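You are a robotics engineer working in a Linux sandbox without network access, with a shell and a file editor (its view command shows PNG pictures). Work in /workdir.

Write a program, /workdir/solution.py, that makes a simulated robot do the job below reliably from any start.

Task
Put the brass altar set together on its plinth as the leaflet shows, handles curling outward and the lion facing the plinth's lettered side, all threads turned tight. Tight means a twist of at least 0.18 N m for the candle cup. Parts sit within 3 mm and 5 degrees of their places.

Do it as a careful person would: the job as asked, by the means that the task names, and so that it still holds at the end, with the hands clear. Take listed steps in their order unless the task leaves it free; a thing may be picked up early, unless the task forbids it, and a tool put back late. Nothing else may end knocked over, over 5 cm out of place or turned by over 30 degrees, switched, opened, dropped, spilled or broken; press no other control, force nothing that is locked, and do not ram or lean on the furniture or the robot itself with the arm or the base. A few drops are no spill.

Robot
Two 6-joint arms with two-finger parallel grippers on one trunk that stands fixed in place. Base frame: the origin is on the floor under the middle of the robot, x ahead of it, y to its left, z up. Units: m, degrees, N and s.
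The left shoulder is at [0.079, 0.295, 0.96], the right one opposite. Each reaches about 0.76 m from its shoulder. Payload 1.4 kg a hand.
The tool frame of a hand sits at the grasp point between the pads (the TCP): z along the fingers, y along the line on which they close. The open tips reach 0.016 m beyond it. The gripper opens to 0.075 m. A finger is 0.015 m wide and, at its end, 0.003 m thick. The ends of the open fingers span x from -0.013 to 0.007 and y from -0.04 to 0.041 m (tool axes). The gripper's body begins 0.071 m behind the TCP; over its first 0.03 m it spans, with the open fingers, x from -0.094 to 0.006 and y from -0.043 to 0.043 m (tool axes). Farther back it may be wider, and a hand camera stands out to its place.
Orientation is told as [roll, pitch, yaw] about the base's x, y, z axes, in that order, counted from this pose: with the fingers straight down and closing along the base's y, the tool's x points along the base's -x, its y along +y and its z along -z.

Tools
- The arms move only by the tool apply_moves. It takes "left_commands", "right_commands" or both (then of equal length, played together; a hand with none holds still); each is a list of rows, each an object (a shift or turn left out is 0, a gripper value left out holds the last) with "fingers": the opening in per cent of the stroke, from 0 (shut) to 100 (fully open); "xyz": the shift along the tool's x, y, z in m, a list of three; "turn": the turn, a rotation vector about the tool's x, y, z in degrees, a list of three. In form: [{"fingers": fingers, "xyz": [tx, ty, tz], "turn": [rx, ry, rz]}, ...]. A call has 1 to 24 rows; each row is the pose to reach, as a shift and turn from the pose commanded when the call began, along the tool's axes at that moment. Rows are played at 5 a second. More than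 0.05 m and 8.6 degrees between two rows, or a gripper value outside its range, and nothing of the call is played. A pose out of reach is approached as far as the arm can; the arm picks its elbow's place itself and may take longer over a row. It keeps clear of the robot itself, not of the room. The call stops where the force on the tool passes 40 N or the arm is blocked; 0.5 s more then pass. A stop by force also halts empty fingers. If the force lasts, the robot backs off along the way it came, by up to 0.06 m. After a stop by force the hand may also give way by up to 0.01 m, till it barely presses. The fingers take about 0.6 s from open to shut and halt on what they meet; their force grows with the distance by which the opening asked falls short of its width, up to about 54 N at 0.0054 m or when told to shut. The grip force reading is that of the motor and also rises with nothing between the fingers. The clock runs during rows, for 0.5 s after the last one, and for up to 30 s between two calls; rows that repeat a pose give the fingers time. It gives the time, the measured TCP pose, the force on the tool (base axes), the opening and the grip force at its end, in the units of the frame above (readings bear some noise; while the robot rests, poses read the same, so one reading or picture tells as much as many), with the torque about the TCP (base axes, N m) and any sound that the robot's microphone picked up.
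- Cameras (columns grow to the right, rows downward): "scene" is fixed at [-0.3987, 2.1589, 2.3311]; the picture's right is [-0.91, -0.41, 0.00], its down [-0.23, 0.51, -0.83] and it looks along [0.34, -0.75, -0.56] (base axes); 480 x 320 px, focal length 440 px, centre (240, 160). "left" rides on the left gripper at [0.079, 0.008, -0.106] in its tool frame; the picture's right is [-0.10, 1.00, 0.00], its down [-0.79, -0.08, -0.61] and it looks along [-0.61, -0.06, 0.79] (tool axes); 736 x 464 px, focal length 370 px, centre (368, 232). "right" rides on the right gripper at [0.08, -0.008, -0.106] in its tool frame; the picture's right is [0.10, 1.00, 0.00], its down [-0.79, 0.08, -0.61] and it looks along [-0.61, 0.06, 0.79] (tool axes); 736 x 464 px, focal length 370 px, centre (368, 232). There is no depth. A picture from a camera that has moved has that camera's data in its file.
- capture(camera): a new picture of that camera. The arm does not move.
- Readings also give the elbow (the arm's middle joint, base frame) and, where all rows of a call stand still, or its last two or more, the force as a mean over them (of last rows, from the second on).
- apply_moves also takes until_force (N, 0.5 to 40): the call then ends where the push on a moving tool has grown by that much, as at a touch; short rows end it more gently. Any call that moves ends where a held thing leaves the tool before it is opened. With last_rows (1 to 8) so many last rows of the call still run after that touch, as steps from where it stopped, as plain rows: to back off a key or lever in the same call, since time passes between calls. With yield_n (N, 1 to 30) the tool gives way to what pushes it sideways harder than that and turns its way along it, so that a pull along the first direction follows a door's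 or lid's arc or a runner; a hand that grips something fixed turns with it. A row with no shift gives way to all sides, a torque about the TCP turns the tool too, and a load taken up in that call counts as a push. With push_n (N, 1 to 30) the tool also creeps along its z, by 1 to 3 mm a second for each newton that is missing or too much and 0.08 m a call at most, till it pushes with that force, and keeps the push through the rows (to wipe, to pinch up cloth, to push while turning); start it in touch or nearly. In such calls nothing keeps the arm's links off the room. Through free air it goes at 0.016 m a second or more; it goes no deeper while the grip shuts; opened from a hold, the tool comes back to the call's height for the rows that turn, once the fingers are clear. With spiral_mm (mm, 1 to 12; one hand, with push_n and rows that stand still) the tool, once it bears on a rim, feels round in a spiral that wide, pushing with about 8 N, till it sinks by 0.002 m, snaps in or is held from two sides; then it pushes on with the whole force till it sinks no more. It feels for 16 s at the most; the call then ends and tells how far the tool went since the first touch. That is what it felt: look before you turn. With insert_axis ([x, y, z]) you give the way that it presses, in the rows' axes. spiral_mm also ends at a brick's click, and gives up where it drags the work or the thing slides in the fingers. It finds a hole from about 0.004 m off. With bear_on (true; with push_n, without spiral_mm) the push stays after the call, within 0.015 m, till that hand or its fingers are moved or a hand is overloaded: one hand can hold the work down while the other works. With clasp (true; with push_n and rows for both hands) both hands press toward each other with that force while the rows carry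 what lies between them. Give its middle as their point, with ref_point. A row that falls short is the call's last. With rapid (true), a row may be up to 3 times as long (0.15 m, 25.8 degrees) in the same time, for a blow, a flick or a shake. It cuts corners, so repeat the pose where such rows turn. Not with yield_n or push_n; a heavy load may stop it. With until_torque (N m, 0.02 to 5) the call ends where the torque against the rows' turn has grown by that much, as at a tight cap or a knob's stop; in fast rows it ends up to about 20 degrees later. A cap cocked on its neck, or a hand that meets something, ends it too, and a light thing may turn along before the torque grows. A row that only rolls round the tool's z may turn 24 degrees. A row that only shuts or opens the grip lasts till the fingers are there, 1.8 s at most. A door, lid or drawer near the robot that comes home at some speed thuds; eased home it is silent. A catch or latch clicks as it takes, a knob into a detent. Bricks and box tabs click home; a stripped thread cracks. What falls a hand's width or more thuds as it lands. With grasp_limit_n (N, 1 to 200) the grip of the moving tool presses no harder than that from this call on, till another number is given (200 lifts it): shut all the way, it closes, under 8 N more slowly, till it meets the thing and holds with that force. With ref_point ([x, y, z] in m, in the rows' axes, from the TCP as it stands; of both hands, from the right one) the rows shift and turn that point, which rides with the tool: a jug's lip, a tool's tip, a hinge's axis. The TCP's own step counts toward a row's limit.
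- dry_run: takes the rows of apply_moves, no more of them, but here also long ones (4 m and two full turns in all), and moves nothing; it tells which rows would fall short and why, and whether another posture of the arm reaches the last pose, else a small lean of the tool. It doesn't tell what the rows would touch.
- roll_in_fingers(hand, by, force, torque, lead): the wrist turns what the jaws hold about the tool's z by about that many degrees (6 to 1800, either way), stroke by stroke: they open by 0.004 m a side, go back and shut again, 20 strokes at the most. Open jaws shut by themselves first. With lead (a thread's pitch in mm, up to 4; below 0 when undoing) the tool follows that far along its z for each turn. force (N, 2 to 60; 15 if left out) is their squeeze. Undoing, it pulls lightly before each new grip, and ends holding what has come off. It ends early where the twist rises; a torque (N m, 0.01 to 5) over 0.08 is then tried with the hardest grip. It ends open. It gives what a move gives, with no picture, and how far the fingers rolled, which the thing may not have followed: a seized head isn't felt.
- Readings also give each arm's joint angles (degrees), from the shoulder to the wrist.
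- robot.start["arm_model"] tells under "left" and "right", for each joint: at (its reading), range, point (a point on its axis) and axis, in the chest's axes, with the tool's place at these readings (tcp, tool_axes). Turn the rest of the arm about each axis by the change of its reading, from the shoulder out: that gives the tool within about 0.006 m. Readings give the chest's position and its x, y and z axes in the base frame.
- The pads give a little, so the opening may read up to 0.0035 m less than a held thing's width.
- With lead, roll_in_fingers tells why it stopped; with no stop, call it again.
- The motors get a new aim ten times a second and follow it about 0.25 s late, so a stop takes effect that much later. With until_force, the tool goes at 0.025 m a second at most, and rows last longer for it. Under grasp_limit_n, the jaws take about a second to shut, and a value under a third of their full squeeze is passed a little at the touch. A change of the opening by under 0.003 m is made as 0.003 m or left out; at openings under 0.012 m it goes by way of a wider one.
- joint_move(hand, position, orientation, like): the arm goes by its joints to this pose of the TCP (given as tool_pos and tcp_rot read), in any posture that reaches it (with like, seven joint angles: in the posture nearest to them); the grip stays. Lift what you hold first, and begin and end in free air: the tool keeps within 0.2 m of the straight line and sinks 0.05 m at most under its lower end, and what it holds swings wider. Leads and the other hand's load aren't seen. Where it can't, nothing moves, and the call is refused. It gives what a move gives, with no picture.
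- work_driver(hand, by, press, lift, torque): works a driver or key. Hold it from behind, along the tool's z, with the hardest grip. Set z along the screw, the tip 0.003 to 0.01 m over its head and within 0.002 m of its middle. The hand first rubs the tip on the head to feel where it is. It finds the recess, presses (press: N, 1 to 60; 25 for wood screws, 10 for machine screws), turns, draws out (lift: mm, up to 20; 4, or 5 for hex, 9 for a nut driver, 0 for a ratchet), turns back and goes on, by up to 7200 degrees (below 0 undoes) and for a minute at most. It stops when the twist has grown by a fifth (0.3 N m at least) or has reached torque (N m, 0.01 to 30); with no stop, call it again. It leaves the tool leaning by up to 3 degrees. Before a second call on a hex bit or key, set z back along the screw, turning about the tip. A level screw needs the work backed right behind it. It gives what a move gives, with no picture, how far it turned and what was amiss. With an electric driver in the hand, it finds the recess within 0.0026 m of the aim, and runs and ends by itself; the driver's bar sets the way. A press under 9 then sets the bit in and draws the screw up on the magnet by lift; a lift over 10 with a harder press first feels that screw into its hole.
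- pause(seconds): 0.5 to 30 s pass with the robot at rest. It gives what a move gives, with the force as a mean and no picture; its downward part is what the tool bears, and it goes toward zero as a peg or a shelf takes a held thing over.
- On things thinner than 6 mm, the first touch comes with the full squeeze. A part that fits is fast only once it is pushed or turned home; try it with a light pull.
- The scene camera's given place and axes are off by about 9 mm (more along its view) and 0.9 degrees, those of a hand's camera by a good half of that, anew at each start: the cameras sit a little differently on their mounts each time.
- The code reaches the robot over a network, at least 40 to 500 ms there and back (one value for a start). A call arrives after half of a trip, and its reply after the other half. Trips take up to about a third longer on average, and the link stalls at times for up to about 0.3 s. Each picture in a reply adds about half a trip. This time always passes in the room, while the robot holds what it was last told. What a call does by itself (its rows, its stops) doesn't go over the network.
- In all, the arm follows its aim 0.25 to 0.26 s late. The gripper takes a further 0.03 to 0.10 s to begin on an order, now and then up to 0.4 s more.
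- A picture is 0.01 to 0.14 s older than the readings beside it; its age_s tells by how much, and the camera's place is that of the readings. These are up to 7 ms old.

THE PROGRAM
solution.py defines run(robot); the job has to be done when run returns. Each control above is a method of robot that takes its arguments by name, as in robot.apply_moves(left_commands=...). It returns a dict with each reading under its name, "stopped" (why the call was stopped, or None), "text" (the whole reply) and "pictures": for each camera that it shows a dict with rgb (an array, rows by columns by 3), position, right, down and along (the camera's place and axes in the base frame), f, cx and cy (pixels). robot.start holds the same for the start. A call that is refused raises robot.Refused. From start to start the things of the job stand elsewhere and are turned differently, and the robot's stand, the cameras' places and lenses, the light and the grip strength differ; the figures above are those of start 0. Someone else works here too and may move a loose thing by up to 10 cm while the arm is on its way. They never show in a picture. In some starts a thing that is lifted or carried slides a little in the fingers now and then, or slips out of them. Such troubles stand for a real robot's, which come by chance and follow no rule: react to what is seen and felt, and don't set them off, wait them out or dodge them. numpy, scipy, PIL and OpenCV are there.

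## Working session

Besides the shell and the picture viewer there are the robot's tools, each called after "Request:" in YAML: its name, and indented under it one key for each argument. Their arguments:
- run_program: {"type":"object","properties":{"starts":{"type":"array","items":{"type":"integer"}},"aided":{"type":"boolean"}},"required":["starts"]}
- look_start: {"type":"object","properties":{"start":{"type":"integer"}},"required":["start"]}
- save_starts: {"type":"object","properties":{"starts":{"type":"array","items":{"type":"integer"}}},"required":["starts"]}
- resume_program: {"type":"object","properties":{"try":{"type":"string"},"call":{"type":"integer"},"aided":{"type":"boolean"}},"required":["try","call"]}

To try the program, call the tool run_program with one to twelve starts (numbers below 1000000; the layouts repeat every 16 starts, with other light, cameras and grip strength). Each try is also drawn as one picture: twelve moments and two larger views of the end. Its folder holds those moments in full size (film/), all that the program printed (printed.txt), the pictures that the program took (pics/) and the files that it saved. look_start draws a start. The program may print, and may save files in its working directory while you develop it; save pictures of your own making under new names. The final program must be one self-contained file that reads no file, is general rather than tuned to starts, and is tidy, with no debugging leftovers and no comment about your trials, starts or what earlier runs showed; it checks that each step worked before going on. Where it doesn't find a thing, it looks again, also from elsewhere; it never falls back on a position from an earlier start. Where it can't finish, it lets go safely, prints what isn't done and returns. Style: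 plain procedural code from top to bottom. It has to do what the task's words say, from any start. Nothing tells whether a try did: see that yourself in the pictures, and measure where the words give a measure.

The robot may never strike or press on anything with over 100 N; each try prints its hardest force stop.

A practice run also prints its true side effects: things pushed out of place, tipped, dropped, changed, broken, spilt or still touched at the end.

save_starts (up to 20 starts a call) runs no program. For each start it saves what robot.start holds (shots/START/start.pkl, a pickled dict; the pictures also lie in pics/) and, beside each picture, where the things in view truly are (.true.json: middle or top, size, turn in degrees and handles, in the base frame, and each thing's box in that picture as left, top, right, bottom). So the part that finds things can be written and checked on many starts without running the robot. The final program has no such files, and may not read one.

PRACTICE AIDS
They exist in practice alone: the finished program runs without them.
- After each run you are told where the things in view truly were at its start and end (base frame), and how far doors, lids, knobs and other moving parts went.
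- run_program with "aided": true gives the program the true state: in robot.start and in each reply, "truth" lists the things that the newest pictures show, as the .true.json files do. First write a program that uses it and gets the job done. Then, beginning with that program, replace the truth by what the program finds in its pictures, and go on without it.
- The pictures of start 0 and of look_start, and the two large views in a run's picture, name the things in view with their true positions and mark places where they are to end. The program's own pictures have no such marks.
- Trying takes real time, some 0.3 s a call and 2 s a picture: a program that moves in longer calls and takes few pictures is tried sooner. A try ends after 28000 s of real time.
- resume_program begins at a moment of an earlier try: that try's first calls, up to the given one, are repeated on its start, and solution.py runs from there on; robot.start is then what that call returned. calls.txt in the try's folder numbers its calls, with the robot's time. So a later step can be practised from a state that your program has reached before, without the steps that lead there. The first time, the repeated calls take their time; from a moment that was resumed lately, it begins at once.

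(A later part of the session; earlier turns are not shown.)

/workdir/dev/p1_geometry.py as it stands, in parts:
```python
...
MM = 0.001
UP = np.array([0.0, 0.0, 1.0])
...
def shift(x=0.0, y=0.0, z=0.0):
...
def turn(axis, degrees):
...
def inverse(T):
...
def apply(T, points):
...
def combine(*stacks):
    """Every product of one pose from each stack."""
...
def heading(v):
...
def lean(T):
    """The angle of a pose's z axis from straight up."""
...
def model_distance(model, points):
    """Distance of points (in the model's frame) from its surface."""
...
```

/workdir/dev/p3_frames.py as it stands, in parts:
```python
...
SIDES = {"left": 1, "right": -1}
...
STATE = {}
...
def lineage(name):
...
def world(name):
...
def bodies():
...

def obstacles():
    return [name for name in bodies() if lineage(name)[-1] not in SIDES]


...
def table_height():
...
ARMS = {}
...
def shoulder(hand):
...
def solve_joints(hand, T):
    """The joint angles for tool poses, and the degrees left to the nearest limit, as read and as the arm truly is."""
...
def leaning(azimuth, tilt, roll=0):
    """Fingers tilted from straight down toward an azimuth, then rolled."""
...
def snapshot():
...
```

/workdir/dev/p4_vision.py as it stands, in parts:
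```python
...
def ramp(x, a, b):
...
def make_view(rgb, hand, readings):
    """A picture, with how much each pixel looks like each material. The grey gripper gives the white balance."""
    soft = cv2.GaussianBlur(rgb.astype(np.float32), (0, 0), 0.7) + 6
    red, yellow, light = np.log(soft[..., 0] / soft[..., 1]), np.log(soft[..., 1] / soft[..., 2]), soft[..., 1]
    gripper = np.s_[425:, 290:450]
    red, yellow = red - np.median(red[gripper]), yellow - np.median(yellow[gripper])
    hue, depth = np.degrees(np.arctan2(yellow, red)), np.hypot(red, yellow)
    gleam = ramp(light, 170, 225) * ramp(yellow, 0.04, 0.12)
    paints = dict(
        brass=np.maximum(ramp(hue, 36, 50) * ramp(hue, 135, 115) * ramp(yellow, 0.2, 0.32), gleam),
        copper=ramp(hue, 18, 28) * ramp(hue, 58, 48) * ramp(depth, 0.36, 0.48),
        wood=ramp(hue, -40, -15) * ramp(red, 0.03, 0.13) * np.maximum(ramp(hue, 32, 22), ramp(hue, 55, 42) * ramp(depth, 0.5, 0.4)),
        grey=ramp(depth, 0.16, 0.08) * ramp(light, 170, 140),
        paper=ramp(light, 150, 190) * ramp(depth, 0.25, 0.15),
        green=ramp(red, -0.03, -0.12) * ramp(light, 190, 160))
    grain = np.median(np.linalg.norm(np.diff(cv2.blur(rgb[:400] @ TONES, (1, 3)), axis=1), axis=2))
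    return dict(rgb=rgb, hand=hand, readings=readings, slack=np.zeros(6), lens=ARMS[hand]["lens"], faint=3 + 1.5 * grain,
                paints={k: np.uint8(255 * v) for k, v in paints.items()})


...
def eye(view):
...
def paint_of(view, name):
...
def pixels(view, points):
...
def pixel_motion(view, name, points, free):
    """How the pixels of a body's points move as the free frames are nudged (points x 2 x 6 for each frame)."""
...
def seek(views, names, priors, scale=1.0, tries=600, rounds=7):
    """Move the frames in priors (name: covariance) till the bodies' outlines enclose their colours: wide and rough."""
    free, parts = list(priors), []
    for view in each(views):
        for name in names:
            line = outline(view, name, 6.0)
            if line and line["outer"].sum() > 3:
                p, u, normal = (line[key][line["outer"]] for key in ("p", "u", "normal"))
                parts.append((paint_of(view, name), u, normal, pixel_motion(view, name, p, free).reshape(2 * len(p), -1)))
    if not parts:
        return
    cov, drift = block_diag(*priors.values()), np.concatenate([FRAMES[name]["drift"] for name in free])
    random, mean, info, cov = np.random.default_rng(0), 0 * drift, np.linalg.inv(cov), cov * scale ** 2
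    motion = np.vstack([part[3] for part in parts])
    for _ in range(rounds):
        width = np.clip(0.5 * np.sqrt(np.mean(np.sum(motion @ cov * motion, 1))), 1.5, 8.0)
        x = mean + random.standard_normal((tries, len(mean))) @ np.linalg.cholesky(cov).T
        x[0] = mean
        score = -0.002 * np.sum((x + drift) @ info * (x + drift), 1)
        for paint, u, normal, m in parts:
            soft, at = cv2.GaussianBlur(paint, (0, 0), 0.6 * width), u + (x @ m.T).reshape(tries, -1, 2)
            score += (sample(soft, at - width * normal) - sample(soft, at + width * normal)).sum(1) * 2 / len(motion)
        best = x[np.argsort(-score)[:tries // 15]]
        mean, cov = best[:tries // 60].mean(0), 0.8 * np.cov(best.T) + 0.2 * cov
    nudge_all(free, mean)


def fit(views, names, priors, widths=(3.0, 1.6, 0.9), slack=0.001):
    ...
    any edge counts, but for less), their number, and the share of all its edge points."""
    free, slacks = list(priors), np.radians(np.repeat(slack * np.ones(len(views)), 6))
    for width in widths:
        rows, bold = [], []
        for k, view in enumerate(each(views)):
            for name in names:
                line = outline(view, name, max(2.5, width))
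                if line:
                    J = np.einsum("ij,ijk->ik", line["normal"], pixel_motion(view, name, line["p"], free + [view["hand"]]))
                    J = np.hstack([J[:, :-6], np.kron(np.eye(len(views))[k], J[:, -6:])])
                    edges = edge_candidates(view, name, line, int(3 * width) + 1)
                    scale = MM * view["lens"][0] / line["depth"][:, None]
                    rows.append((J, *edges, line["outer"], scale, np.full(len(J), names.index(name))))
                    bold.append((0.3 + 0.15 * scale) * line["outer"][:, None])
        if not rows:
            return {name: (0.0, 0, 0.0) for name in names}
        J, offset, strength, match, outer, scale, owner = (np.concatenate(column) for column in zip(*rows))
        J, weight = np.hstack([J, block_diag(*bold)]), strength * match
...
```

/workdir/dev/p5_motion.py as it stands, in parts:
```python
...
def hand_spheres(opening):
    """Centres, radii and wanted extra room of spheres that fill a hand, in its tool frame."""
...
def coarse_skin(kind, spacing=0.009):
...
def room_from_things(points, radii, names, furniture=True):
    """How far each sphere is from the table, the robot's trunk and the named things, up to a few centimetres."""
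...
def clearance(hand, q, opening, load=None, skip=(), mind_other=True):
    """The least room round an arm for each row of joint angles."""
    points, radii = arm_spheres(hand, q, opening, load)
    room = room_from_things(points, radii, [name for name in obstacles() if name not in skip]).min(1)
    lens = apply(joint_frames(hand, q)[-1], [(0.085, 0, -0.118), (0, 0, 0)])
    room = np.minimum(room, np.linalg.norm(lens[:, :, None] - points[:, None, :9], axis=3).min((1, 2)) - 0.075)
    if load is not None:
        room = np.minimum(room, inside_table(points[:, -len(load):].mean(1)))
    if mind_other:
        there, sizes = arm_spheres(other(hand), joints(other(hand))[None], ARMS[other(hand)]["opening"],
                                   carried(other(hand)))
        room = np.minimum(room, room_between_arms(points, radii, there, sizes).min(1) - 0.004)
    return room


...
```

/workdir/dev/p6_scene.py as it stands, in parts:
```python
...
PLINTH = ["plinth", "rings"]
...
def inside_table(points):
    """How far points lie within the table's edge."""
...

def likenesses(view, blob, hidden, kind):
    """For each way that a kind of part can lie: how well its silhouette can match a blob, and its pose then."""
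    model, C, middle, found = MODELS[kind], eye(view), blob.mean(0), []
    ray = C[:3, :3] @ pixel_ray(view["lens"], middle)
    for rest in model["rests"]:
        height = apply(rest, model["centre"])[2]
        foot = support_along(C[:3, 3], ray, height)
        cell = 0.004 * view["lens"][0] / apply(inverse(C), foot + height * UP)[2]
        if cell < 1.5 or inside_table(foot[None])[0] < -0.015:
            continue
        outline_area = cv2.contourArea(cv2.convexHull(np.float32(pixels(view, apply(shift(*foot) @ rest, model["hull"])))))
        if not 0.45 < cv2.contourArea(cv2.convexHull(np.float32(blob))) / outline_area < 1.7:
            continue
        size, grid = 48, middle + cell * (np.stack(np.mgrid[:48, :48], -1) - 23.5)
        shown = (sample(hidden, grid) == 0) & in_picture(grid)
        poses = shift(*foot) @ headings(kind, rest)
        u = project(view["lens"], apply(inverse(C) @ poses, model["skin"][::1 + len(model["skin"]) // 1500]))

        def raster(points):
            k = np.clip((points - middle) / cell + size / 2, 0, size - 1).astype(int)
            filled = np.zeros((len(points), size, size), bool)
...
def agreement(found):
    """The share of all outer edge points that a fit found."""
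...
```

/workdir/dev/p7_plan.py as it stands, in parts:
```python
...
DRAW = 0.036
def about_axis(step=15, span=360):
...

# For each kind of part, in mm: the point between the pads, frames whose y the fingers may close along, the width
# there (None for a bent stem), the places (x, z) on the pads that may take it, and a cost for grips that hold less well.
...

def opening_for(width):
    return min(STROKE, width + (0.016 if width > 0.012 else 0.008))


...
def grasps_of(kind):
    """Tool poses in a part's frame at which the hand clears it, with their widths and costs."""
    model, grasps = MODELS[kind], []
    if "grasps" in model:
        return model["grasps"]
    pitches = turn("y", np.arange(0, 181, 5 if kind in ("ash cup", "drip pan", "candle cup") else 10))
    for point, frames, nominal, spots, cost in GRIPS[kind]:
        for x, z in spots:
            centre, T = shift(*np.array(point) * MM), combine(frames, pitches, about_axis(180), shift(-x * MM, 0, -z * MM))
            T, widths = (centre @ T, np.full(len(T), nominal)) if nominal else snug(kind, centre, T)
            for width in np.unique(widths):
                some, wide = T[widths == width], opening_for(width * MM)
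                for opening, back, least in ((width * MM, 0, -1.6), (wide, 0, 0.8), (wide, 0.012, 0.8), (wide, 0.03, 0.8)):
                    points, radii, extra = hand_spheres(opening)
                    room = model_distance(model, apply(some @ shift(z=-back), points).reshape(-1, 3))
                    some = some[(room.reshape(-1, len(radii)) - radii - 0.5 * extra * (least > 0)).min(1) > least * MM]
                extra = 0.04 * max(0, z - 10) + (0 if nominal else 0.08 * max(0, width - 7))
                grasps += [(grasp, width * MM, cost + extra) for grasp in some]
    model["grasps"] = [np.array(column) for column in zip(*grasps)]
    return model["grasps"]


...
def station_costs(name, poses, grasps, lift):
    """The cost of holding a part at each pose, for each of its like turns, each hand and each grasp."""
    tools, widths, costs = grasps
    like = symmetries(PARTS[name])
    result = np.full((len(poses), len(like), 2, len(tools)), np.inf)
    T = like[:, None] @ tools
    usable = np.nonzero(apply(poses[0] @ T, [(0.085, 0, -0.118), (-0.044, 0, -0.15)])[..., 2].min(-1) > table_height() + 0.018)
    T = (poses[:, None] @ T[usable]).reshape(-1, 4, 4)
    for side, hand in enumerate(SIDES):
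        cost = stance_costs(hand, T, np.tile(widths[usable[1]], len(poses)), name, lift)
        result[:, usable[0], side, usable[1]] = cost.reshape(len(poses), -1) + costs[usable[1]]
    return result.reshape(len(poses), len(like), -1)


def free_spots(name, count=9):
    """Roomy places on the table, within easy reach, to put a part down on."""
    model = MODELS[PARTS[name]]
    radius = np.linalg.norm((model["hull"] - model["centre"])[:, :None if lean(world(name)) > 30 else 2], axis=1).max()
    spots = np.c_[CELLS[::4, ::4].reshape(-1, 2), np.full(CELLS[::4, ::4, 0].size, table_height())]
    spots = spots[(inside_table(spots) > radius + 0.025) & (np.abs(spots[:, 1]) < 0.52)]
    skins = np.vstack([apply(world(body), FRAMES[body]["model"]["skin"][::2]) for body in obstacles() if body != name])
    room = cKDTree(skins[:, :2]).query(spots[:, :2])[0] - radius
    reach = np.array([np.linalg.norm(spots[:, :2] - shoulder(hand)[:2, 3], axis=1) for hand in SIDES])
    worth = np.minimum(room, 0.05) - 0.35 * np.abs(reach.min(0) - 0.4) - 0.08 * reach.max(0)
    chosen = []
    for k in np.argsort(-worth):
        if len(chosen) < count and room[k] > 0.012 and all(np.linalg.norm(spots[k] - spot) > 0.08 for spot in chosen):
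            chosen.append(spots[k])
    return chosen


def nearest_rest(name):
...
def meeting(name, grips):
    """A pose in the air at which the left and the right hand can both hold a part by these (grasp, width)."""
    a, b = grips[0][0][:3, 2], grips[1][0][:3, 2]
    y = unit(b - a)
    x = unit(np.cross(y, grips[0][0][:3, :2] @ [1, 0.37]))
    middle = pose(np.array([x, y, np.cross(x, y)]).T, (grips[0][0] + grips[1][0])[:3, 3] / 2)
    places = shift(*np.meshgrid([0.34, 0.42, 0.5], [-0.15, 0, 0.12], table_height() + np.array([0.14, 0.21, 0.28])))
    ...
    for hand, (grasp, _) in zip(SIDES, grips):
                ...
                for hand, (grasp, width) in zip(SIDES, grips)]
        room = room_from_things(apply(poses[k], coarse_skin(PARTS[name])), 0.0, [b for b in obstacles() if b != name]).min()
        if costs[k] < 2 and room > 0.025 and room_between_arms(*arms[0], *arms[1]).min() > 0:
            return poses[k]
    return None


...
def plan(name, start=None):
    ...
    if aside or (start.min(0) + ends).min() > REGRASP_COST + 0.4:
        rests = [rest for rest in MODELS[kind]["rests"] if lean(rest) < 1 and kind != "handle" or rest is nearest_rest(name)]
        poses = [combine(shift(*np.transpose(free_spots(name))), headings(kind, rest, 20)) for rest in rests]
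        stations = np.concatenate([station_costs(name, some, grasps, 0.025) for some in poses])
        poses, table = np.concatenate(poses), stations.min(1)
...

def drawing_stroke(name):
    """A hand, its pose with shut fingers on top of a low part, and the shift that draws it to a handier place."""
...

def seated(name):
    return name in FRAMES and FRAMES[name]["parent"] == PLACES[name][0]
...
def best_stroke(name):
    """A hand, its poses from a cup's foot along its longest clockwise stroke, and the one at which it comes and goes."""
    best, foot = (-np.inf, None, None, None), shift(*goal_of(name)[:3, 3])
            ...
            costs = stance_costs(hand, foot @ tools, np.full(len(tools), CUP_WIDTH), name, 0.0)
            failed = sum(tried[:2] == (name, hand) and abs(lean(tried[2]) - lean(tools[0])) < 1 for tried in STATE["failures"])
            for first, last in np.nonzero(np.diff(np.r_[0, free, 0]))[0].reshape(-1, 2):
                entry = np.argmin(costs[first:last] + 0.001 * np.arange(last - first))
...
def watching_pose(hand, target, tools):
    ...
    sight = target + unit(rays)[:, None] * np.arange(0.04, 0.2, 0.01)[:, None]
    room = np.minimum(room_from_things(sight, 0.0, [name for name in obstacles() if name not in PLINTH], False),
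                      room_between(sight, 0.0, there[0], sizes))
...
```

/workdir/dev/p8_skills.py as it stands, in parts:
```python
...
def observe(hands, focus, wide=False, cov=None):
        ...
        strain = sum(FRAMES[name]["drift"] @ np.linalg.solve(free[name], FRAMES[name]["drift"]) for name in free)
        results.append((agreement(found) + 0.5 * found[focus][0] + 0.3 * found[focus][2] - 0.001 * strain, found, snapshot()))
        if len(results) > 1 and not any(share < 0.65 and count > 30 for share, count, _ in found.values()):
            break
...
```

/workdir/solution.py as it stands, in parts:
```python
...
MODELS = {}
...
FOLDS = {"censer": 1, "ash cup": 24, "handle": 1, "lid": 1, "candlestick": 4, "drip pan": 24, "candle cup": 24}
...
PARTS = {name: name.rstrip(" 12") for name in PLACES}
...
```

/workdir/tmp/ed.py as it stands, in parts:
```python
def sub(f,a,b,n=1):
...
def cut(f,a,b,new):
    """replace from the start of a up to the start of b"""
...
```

```bash
cd /workdir && cp -r dev old/dev_032 && python3 - <<'E'
import sys; sys.path.insert(0,'tmp')
from ed import *
sub('p4_vision.py','''        wood=ramp(hue, -40, -15) * ramp(red, 0.03, 0.13) * np.maximum(ramp(hue, 32, 22), ramp(hue, 55, 42) * ramp(depth, 0.5, 0.4)),
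''','''        wood=ramp(hue, -40, -15) * ramp(red, 0.03, 0.13)
        * np.maximum(ramp(hue, 32, 22), ramp(hue, 55, 42) * ramp(depth, 0.5, 0.4)),
''')
sub('p4_vision.py','''lens=ARMS[hand]["lens"], faint=3 + 1.5 * grain,
                paints=''','''lens=ARMS[hand]["lens"],
                faint=3 + 1.5 * grain, paints=''')
sub('p4_vision.py','''                parts.append((paint_of(view, name), u, normal, pixel_motion(view, name, p, free).reshape(2 * len(p), -1)))
''','''                motion = pixel_motion(view, name, p, free).reshape(2 * len(p), -1)
                parts.append((paint_of(view, name), u, normal, motion))
''')
sub('p4_vision.py','''                    J = np.einsum("ij,ijk->ik", line["normal"], pixel_motion(view, name, line["p"], free + [view["hand"]]))
''','''                    motion = pixel_motion(view, name, line["p"], free + [view["hand"]])
                    J = np.einsum("ij,ijk->ik", line["normal"], motion)
''')
sub('p6_scene.py','''        outline_area = cv2.contourArea(cv2.convexHull(np.float32(pixels(view, apply(shift(*foot) @ rest, model["hull"])))))
        if not 0.45 < cv2.contourArea(cv2.convexHull(np.float32(blob))) / outline_area < 1.7:
''','''        if not 0.45 < hull_area(blob) / hull_area(pixels(view, apply(shift(*foot) @ rest, model["hull"]))) < 1.7:
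''')
sub('p6_scene.py','''def likenesses(''','''def hull_area(u):
    return cv2.contourArea(cv2.convexHull(np.float32(u)))


def likenesses(''')
cut('p7_plan.py','# For each kind of part, in mm','def opening_for','''# For each kind of part, in mm: the point between the pads, frames whose y the fingers may close along, the width there
# (None for a bent stem), the places (x, z) on the pads that may take it, and a cost for grips that hold less well.
SIDEWAYS = turn("z", np.array([90, 270]))
GRIPS = {
    "censer": [((0, 0, 88), about_axis(), 57, [(0, 7)], 0)],
    "ash cup": [((0, 0, 40), np.eye(4), 58, [(0, 12), (3.5, 14)], 0),
                ((0, 0, 18), np.eye(4), 45, [(0, 7)], 0.1)],
    "handle": [((0.1, 0, 23), SIDEWAYS, None, [(0, 12), (4, 14)], 0.05),
               ((-2, 0, 36), SIDEWAYS, None, [(0, 12)], 0.1),
               ((-5, 0, 44), SIDEWAYS, None, [(0, 12)], 0.1),
               ((-6.3, 0, 52), SIDEWAYS, None, [(0, 12), (4, 14)], 0.05),
               ((-6, 0, 56), about_axis(180), 14, [(0, 8)], 0),
               ((-1, 0, 32), about_axis(180), 14, [(0, 8)], 0.05),
               ((8, 0, 78), about_axis(180), 15, [(0, 9)], 0.2)],
    "lid": [((0, -2, 53), SIDEWAYS, 20, [(0, 5)], 0),
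            ((0, 0, 9.5), about_axis(), 58, [(2.5, 11.5)], 0.1)],
    "candlestick": [((0, 0, 83), about_axis(span=90), 15.6, [(0, 7)], 0),
                    ((0, 0, 102), about_axis(span=90), 24, [(0, 7)], 0.45),
                    ((0, 0, 57), about_axis(span=90), 25, [(0, 7)], 0.25)],
    "drip pan": [((0, 0, 10), np.eye(4), 23.8, [(0, 11), (3, 13)], 0),
                 ((0, 0, 6.5), np.eye(4), 72, [(0, 9)], 1.0)],
    "candle cup": [((0, 0, 25), np.eye(4), 29.5, [(0, 7), (2, 11)], 0),
                   ((0, 0, 18.5), turn("x", 90), 37, [(0, 8), (0, 18)], 0.6)],
}


''')
sub('p7_plan.py','''            centre, T = shift(*np.array(point) * MM), combine(frames, pitches, about_axis(180), shift(-x * MM, 0, -z * MM))
''','''            centre = shift(*np.array(point) * MM)
            T = combine(frames, pitches, about_axis(180), shift(-x * MM, 0, -z * MM))
''')
sub('p7_plan.py','''                for opening, back, least in ((width * MM, 0, -1.6), (wide, 0, 0.8), (wide, 0.012, 0.8), (wide, 0.03, 0.8)):
''','''                for opening, back, least in [(width * MM, 0, -1.6)] + [(wide, back, 0.8) for back in (0, 0.012, 0.03)]:
''')
sub('p7_plan.py','''    usable = np.nonzero(apply(poses[0] @ T, [(0.085, 0, -0.118), (-0.044, 0, -0.15)])[..., 2].min(-1) > table_height() + 0.018)
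''','''    lowest = apply(poses[0] @ T, [(0.085, 0, -0.118), (-0.044, 0, -0.15)])[..., 2].min(-1)
    usable = np.nonzero(lowest > table_height() + 0.018)
''')
sub('p7_plan.py','''        room = room_from_things(apply(poses[k], coarse_skin(PARTS[name])), 0.0, [b for b in obstacles() if b != name]).min()
''','''        room = room_from_things(apply(poses[k], coarse_skin(PARTS[name])), 0.0, obstacles(name)).min()
''')
sub('p3_frames.py','''def obstacles():
    return [name for name in bodies() if lineage(name)[-1] not in SIDES]
''','''def obstacles(*skip):
    return [name for name in bodies() if lineage(name)[-1] not in SIDES and name not in skip]
''')
sub('p5_motion.py','[name for name in obstacles() if name not in skip]','obstacles(*skip)')
sub('p7_plan.py','''for body in obstacles() if body != name])
    room = cKDTree''','''for body in obstacles(name)])
    room = cKDTree''')
sub('p7_plan.py','''[name for name in obstacles() if name not in PLINTH]''','''obstacles(*PLINTH)''')
sub('p7_plan.py','''        rests = [rest for rest in MODELS[kind]["rests"] if lean(rest) < 1 and kind != "handle" or rest is nearest_rest(name)]
''','''        rests = [rest for rest in MODELS[kind]["rests"]
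                 if lean(rest) < 1 and kind != "handle" or rest is nearest_rest(name)]
''')
cut('p7_plan.py','def drawing_stroke(name):','def seated(name)','''def pressing_poses(hand, name, azimuth):
    """Poses at which shut fingers, pointing toward an azimuth, rest on the far side of a part; and their costs."""
    model, W, (points, radii, _) = MODELS[PARTS[name]], world(name), hand_spheres(0)
    tilt, roll, past = (x.ravel() for x in np.meshgrid(np.arange(25, 76, 5), np.arange(-105, 106, 15), [12, 18, 24]))
    tools = shift(*apply(W, model["centre"])) @ turn("z", azimuth) @ shift(x=past * MM) @ leaning(0, tilt, roll)
    tools = tools @ shift(z=-0.016)
    near = solve_joints(hand, shift(z=0.02) @ tools)[1] > 3
    tools, costs = tools[near], (0.02 * tilt - 0.04 * past)[near]
    for _ in range(45):
        gaps = model_distance(model, apply(inverse(W) @ tools, points).reshape(-1, 3)).reshape(-1, len(radii)) - radii
        tools[gaps.min(1) < 0, 2, 3] += MM
    touching = (gaps.min(1) < 1.5 * MM) & (points[gaps.argmin(1), 2] > -0.02)
    return tools[touching], costs[touching]


def drawing_stroke(name):
    """A hand, its pose with shut fingers on top of a low part, and the shift that draws it to a handier place."""
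    model, W, best = MODELS[PARTS[name]], world(name), (np.inf, None, None, None)
    centre, rolls = apply(W, model["centre"]), FOLDS[PARTS[name]] > 4 and abs(W[2, 2]) < 0.5
    for hand in SIDES if centre[2] < table_height() + 0.022 else ():
        for azimuth in heading(centre - shoulder(hand)[:3, 3]) + np.arange(-90, 91, 15):
            tools, costs = pressing_poses(hand, name, azimuth)
            pull = apply(turn("z", azimuth), [-DRAW, 0, 0])
            stations = np.array([shift(z=0.02), shift(z=-0.005), shift(*pull - 0.005 * UP)])
            q, margin = solve_joints(hand, stations @ tools[:, None])
            good = margin.min(1) > 2
            good[good] = clearance(hand, q[good].reshape(-1, 6), 0, None, [name], False).reshape(-1, 3).min(1) > 0
            there = shift(*pull) @ W
            skin = apply(there, model["skin"])
            free = room_from_things(skin, 0.0, obstacles(name), False).min() > 0.003 and inside_table(skin).min() > 0.02
            if free and good.any():
                k = np.nonzero(good)[0][costs[good].argmin()]
                cost = costs[k] + min(station_costs(name, there[None], grasps_of(PARTS[name]), 0.025).min(), 2) \\
                    + 30 * min(np.linalg.norm((there - shoulder(side))[:2, 3]) for side in SIDES) \\
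                    + 2 * rolls * abs(np.sin(2 * np.radians(azimuth - heading(W[:, 2]))))
                best = min(best, (cost, hand, tools[k], pull), key=lambda stroke: stroke[0])
    return best[1:]


''')
sub('p7_plan.py','''"""A hand, its poses from a cup's foot along its longest clockwise stroke, and the one at which it comes and goes."""''','''"""A hand, its poses from a cup's foot along its longest clockwise stroke, and at which one it comes and goes."""''')
sub('p7_plan.py','''            failed = sum(tried[:2] == (name, hand) and abs(lean(tried[2]) - lean(tools[0])) < 1 for tried in STATE["failures"])
''','''            failed = sum((part, side) == (name, hand) and abs(lean(grasp) - lean(tools[0])) < 1
                         for part, side, grasp in STATE["failures"])
''')
sub('p8_skills.py','''        results.append((agreement(found) + 0.5 * found[focus][0] + 0.3 * found[focus][2] - 0.001 * strain, found, snapshot()))
''','''        score = agreement(found) + 0.5 * found[focus][0] + 0.3 * found[focus][2] - 0.001 * strain
        results.append((score, found, snapshot()))
''')
E
python3 dev/build.py final; awk 'length>120{print FILENAME":"FNR": "$0}' solution.py; cat > tmp/unused.py <<'E'
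import ast,sys,collections
src=open('/workdir/solution.py').read(); t=ast.parse(src)
loads=collections.Counter(n.id for n in ast.walk(t) if isinstance(n,ast.Name) and isinstance(n.ctx,ast.Load))
import builtins
top=set()
for n in t.body:
    if isinstance(n,(ast.FunctionDef,ast.ClassDef)): top.add(n.name)
    elif isinstance(n,(ast.Import,ast.ImportFrom)): top|={(a.asname or a.name) for a in n.names}
    else: top|={x.id for x in ast.walk(n) if isinstance(x,ast.Name) and isinstance(x.ctx,ast.Store)}
print('unused top',[n for n in top if not loads[n]])
for f in t.body:
    if isinstance(f,ast.FunctionDef):
        st={x.id for x in ast.walk(f) if isinstance(x,ast.Name) and isinstance(x.ctx,ast.Store)}|{a.arg for a in ast.walk(f) if isinstance(a,ast.arg)}|{x.name for x in ast.walk(f) if isinstance(x,(ast.FunctionDef,ast.ExceptHandler)) and x is not f and x.name}
        ld={x.id for x in ast.walk(f) if isinstance(x,ast.Name) and isinstance(x.ctx,ast.Load)}
        u=st-ld-{'_'}; und=ld-st-top-set(dir(builtins)); sh=st&top
        if u or und or sh: print(f.name,'unused',u,'undefined',und,'shadows',sh)
E
python3 tmp/unused.py; wc -l solution.py; python3 dev/build.py go; cat dev/p1_geometry.py | head -40; cat tmp/t24.py
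```

```text
unused top ['wrap', 'run']
shift unused set() undefined set() shadows {'z'}
turn unused set() undefined set() shadows {'c'}
polygon_distance unused set() undefined set() shadows {'b', 'a'}
profile_distance unused set() undefined set() shadows {'z'}
lathe unused set() undefined set() shadows {'z', 'a'}
moulding unused set() undefined set() shadows {'z', 'outline', 'a'}
rectangle unused set() undefined set() shadows {'b', 'a'}
spheroid unused set() undefined set() shadows {'a'}
stack unused set() undefined set() shadows {'z', 'd'}
build_model unused set() undefined set() shadows {'b', 'a'}
model_distance unused set() undefined set() shadows {'d'}
blocked unused set() undefined set() shadows {'b', 'a', 'd', 'eye'}
plinth_solids unused set() undefined set() shadows {'a'}
ring_solids unused set() undefined set() shadows {'a'}
censer_solids unused set() undefined set() shadows {'a'}
lid_solids unused set() undefined set() shadows {'a'}
add_frame unused set() undefined set() shadows {'name'}
lineage unused set() undefined set() shadows {'name'}
world unused set() undefined set() shadows {'name'}
put unused set() undefined set() shadows {'name'}
nudge unused set() undefined set() shadows {'name'}
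spread unused set() undefined set() shadows {'z'}
bodies unused set() undefined set() shadows {'name'}
obstacles unused set() undefined set() shadows {'name'}
held unused set() undefined set() shadows {'name'}
joint_angles unused set() undefined set() shadows {'b', 'c', 'swing', 'a'}
snapshot unused set() undefined set() shadows {'name'}
roll_back unused set() undefined set() shadows {'name'}
set_up_arms unused set() undefined set() shadows {'name'}
ramp unused set() undefined set() shadows {'b', 'a'}
paint_of unused set() undefined set() shadows {'name'}
cover unused set() undefined set() shadows {'name'}
outline unused set() undefined set() shadows {'name'}
edge_candidates unused set() undefined set() shadows {'b', 'c', 'a', 'name'}
pixel_motion unused set() undefined set() shadows {'name'}
nudge_all unused set() undefined set() shadows {'name'}
seek unused set() undefined set() shadows {'name'}
fit unused set() undefined set() shadows {'name'}
hand_spheres unused set() undefined set() shadows {'z'}
arm_spheres unused set() undefined set() shadows {'z'}
carried unused set() undefined set() shadows {'name'}
room_from_things unused set() undefined set() shadows {'name'}
room_between unused set() undefined set() shadows {'d'}
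joint_path unused set() undefined set() shadows {'b', 'a'}
missing unused set() undefined set() shadows {'name'}
hidden_in unused set() undefined set() shadows {'name'}
best_fit unused set() undefined set() shadows {'name'}
settle_heading unused set() undefined set() shadows {'name'}
guesses_from unused set() undefined set() shadows {'name'}
vacant unused set() undefined set() shadows {'c', 'name'}
identify unused set() undefined set() shadows {'name'}
lay_down unused set() undefined set() shadows {'name'}
known unused set() undefined set() shadows {'name'}
calibrate unused set() undefined set() shadows {'name'}
snug unused set() undefined set() shadows {'z'}
grasps_of unused set() undefined set() shadows {'z'}
stance_costs unused set() undefined set() shadows {'name'}
station_costs unused set() undefined set() shadows {'name'}
free_spots unused set() undefined set() shadows {'name'}
nearest_rest unused set() undefined set() shadows {'name'}
meeting unused set() undefined set() shadows {'b', 'a', 'name'}
best_handover unused set() undefined set() shadows {'name'}
goal_of unused set() undefined set() shadows {'name'}
taking_costs unused set() undefined set() shadows {'name'}
plan unused set() undefined set() shadows {'name'}
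plan_ahead unused set() undefined set() shadows {'name'}
pressing_poses unused set() undefined set() shadows {'name'}
drawing_stroke unused set() undefined set() shadows {'name'}
seated unused set() undefined set() shadows {'name'}
pair_off unused set() undefined set() shadows {'name'}
best_stroke unused set() undefined set() shadows {'name'}
looseness unused set() undefined set() shadows {'name'}
observe unused set() undefined set() shadows {'name'}
amiss unused set() undefined set() shadows {'name'}
make_sure unused set() undefined set() shadows {'name'}
approach unused set() undefined set() shadows {'name'}
grip_on unused set() undefined set() shadows {'name'}
take unused set() undefined set() shadows {'name'}
check_held unused set() undefined set() shadows {'name'}
release unused set() undefined set() shadows {'name'}
tool_for unused set() undefined set() shadows {'name'}
lower unused set() undefined set() shadows {'a', 'name'}
set_down unused set() undefined set() shadows {'name'}
draw_nearer unused set() undefined set() shadows {'name'}
height_at_rest unused set() undefined set() shadows {'name'}
height_over_place unused set() undefined set() shadows {'name'}
proper_pose unused set() undefined set() shadows {'name'}
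sits_well unused set() undefined set() shadows {'name'}
count_as_seated unused set() undefined set() shadows {'name'}
seat unused set() undefined set() shadows {'name'}
tighten unused set() undefined set() shadows {'name'}
screw_tight unused set() undefined set() shadows {'name'}
forget unused set() undefined set() shadows {'name'}
put_away unused set() undefined set() shadows {'name'}
refind_plinth unused set() undefined set() shadows {'name'}
confirm unused set() undefined set() shadows {'name'}
review unused set() undefined set() shadows {'name'}
carry_out unused set() undefined set() shadows {'name'}
make_way unused set() undefined set() shadows {'name'}
unfinished unused set() undefined set() shadows {'name'}
next_step unused set() undefined set() shadows {'name'}
2291 solution.py
import cv2
import numpy as np
from scipy.interpolate import CubicSpline
from scipy.linalg import block_diag
from scipy.ndimage import map_coordinates
from scipy.spatial import ConvexHull, cKDTree
from scipy.spatial.transform import Rotation

# ---------------------------------------------------------------- geometry

MM = 0.001
UP = np.array([0.0, 0.0, 1.0])


def unit(v):
    v = np.asarray(v, float)
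    return v / (np.linalg.norm(v, axis=-1, keepdims=True) + 1e-12)


def pose(R=np.eye(3), p=(0, 0, 0)):
    """A 4 x 4 pose. This and the next helpers also take stacks of poses."""
    T = np.zeros(np.broadcast_shapes(np.shape(R)[:-2], np.shape(p)[:-1]) + (4, 4))
    T[..., :3, :3], T[..., :3, 3], T[..., 3, 3] = R, p, 1
    return T


def shift(x=0.0, y=0.0, z=0.0):
    return pose(p=np.stack(np.broadcast_arrays(x, y, z), -1))


def turn(axis, degrees):
    i, j = {"x": (1, 2), "y": (2, 0), "z": (0, 1)}[axis]
    c, s = np.cos(np.radians(degrees)), np.sin(np.radians(degrees))
    T = np.tile(np.eye(4), np.shape(degrees) + (1, 1))
    T[..., i, i], T[..., i, j], T[..., j, i], T[..., j, j] = c, -s, s, c
    return T


def inverse(T):
    R = np.swapaxes(T[..., :3, :3], -1, -2)
from t14 import *
for a in sys.argv[1:]:
    s,n=a.split(':'); advance(int(s),'censer')
    for it in range(4):
        t0=time.time(); c=taking_costs(n).min(); print(a,apply(world(n),MODELS[PARTS[n]]['centre']).round(3).tolist(),c)
        if np.isfinite(c): break
        h,T,pull=drawing_stroke(n)
        if h is None: print('none'); break
        cen=apply(world(n),MODELS[PARTS[n]]['centre'])
        print('  ',h,solve_joints(h,T),'tilt',180-lean(T),'tip',1e3*(apply(T,[0,0,0.016])-cen),pull*1e3,round(time.time()-t0))
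        put(n,shift(*pull*(0.5 if 'cup' in n else 1))@world(n),'table')
```

```bash
cd /workdir && grep -n "wrap" dev/*.py tmp/sv.py | head; cat tmp/t4.py; sed -n 1,40p tmp/t14.py; sed -n '/^def rest/,/^def model_distance/p;/^def headings/,/^$/p' dev/p1_geometry.py dev/p2_shapes.py | head -60
```

```text
dev/p1_geometry.py:80:def wrap(degrees, period=360.0):
from sv import *
def desc(n,m):
    g=m['grip']; a=180-lean(world(n)@g['grasp']); b=180-lean(m['pose']@g['grasp'])
    return ' %s%.1f w%.0f %.0f>%s%.0f'%(g['hand'][0].upper(),m['cost'],g['width']*1e3,a,m['to'][0],b)
def drawit(n,out):
    h,T,pull=drawing_stroke(n)
    if h is None: out.append('NODRAW '+n); return False
    out.append('DRAW %s %s%.0f'%(n,h[0].upper(),180-lean(T))); put(n,shift(*pull*(0.5 if 'cup' in n else 1))@world(n),'table'); return True
for s in map(int,sys.argv[1:]):
    restore(s); out=[]; t0=time.time(); pair_off(); L=list(PARTS)
    for i,n in enumerate(L):
        for j in range(i+1,len(L)):
          for rep in range(6):
            if apply(inverse(world("plinth")), world(L[j])[:3, 3])[1] < -0.06: break
            m=plan_ahead(L[j],L[i:j])
            if not m: break
            if np.isfinite(m['cost']): out.append('FETCH '+L[j]+desc(L[j],m)); put(L[j],m['pose'],'table')
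            elif not drawit(L[j],out): break
        o=n+':'
        for it in range(6):
            m=plan(n)
            if not np.isfinite(m['cost']):
                if drawit(n,out): continue
                o+=' FAIL'; break
            o+=desc(n,m)
            if m['to']=='place': break
            if m['to']=='table': put(n,m['pose'],'table')
            else:
                k=m['taker']; put(n,world(k['hand'])@inverse(k['grasp']),k['hand']); ARMS[k['hand']].update({'width':k['width']})
        put(n,goal_of(n)@(shift(z=0.005) if 'candle cup' in n else np.eye(4)),PLACES[n][0]); out.append(o)
        if 'candle cup' in n:
            h,st=best_stroke(n); out.append('screw %s %d'%(h,0 if h is None else 4*len(st)))
    print(s,round(time.time()-t0),'|'.join(out).replace('candlestick ','st').replace('candle cup ','cup').replace('drip pan ','pan').replace('handle ','h'),flush=True)
from sv import *
def topview(mark=None,sc=700):
    im=np.full((int(0.75*sc),int(1.3*sc),3),40,np.uint8)
    px=lambda p:np.int32(np.c_[(0.7-p[:,1])*sc,(0.95-p[:,0])*sc])
    cv2.fillConvexPoly(im,px(STATE['top']),(60,80,50))
    for n in sorted(obstacles(),key=lambda n:n not in PLINTH):
        col=(0,0,255) if n==mark else (60,60,120) if FRAMES[n]['model']['paint']=='wood' else (220,220,220) if n=='leaflet' else (40,190,220)
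        for u in px(apply(world(n),FRAMES[n]['model']['skin'])): cv2.circle(im,tuple(map(int,u)),1,col,-1)
    return im
def advance(s,n):
    restore(s); pair_off()
    for m in PARTS:
        if m==n: break
        put(m,goal_of(m)@(shift(z=0.005) if 'candle cup' in m else np.eye(4)),PLACES[m][0])
if __name__=='__main__':
  ims=[]
  for a in sys.argv[1:]:
    s,n=a.split(':'); s=int(s); advance(s,n); g=grasps_of(PARTS[n]); N=len(g[0])
    st=taking_costs(n).min(0); go=station_costs(n,goal_of(n)[None],g,PLACES[n][2]+0.02)[0].min(0)
    print(s,n,world(n)[:3,3],'take L/R',np.isfinite(st[:N]).sum(),np.isfinite(st[N:]).sum(),st.min(),'place L/R',np.isfinite(go[:N]).sum(),np.isfinite(go[N:]).sum(),go.min(),'spots',len(free_spots(n)))
    im=topview(n); cv2.putText(im,a,(10,30),0,0.9,(255,255,255),2); ims.append(im)
  sheet(ims,'tmp/m.png',2)
def headings(kind, rest, step=15):
    """A rest pose turned about the vertical, in all the ways that differ."""
    return turn("z", np.arange(0, 360 / (FOLDS[kind] if abs(rest[2, 2]) > 0.99 else 1), step)) @ rest

def rest_poses(kind):
    """The poses in which a part lies still on a level surface, with its centre over the origin."""
    centre = MODELS[kind]["centre"]
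    planes = ConvexHull(MODELS[kind]["hull"] - centre).equations
    planes = planes[((-planes[:, 3:] * planes[:, :3]) @ planes[:, :3].T + planes[:, 3]).max(1) < 1e-5]
    rests = []
    for plane in planes[np.argsort(-planes[:, 3])]:
        if all((symmetries(kind)[:, :3, :3] @ plane[:3] @ T[2, :3]).min() > -np.cos(np.radians(20)) for T in rests):
            R = Rotation.align_vectors([-UP], [plane[:3]])[0].as_matrix()
            rests.append(pose(R, -plane[3] * UP - R @ centre))
    return rests


def build_models():
    for kind, (solids, step, paint) in SHAPES.items():
        MODELS[kind] = dict(build_model(solids(), step), paint=paint)
    for kind in FOLDS:
        MODELS[kind]["rests"] = rest_poses(kind)
    unshaded = MODELS["plinth"]["p"][:, 2] > 0.02
    MODELS["plinth"].update({key: MODELS["plinth"][key][unshaded] for key in ("p", "piece", "n1", "n2", "crease")})
```

```bash
cd /workdir; wc -l dev/*.py; ls tmp/exp_on 2>&1
```

```text
     7 dev/build.py
    56 dev/devtools.py
     3 dev/p0_dev.py
   232 dev/p1_geometry.py
   151 dev/p2_shapes.py
   203 dev/p3_frames.py
   242 dev/p4_vision.py
   215 dev/p5_motion.py
   324 dev/p6_scene.py
   369 dev/p7_plan.py
   360 dev/p8_skills.py
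   221 dev/p9_run.py
  2383 total
ls: cannot access 'tmp/exp_on': No such file or directory
```

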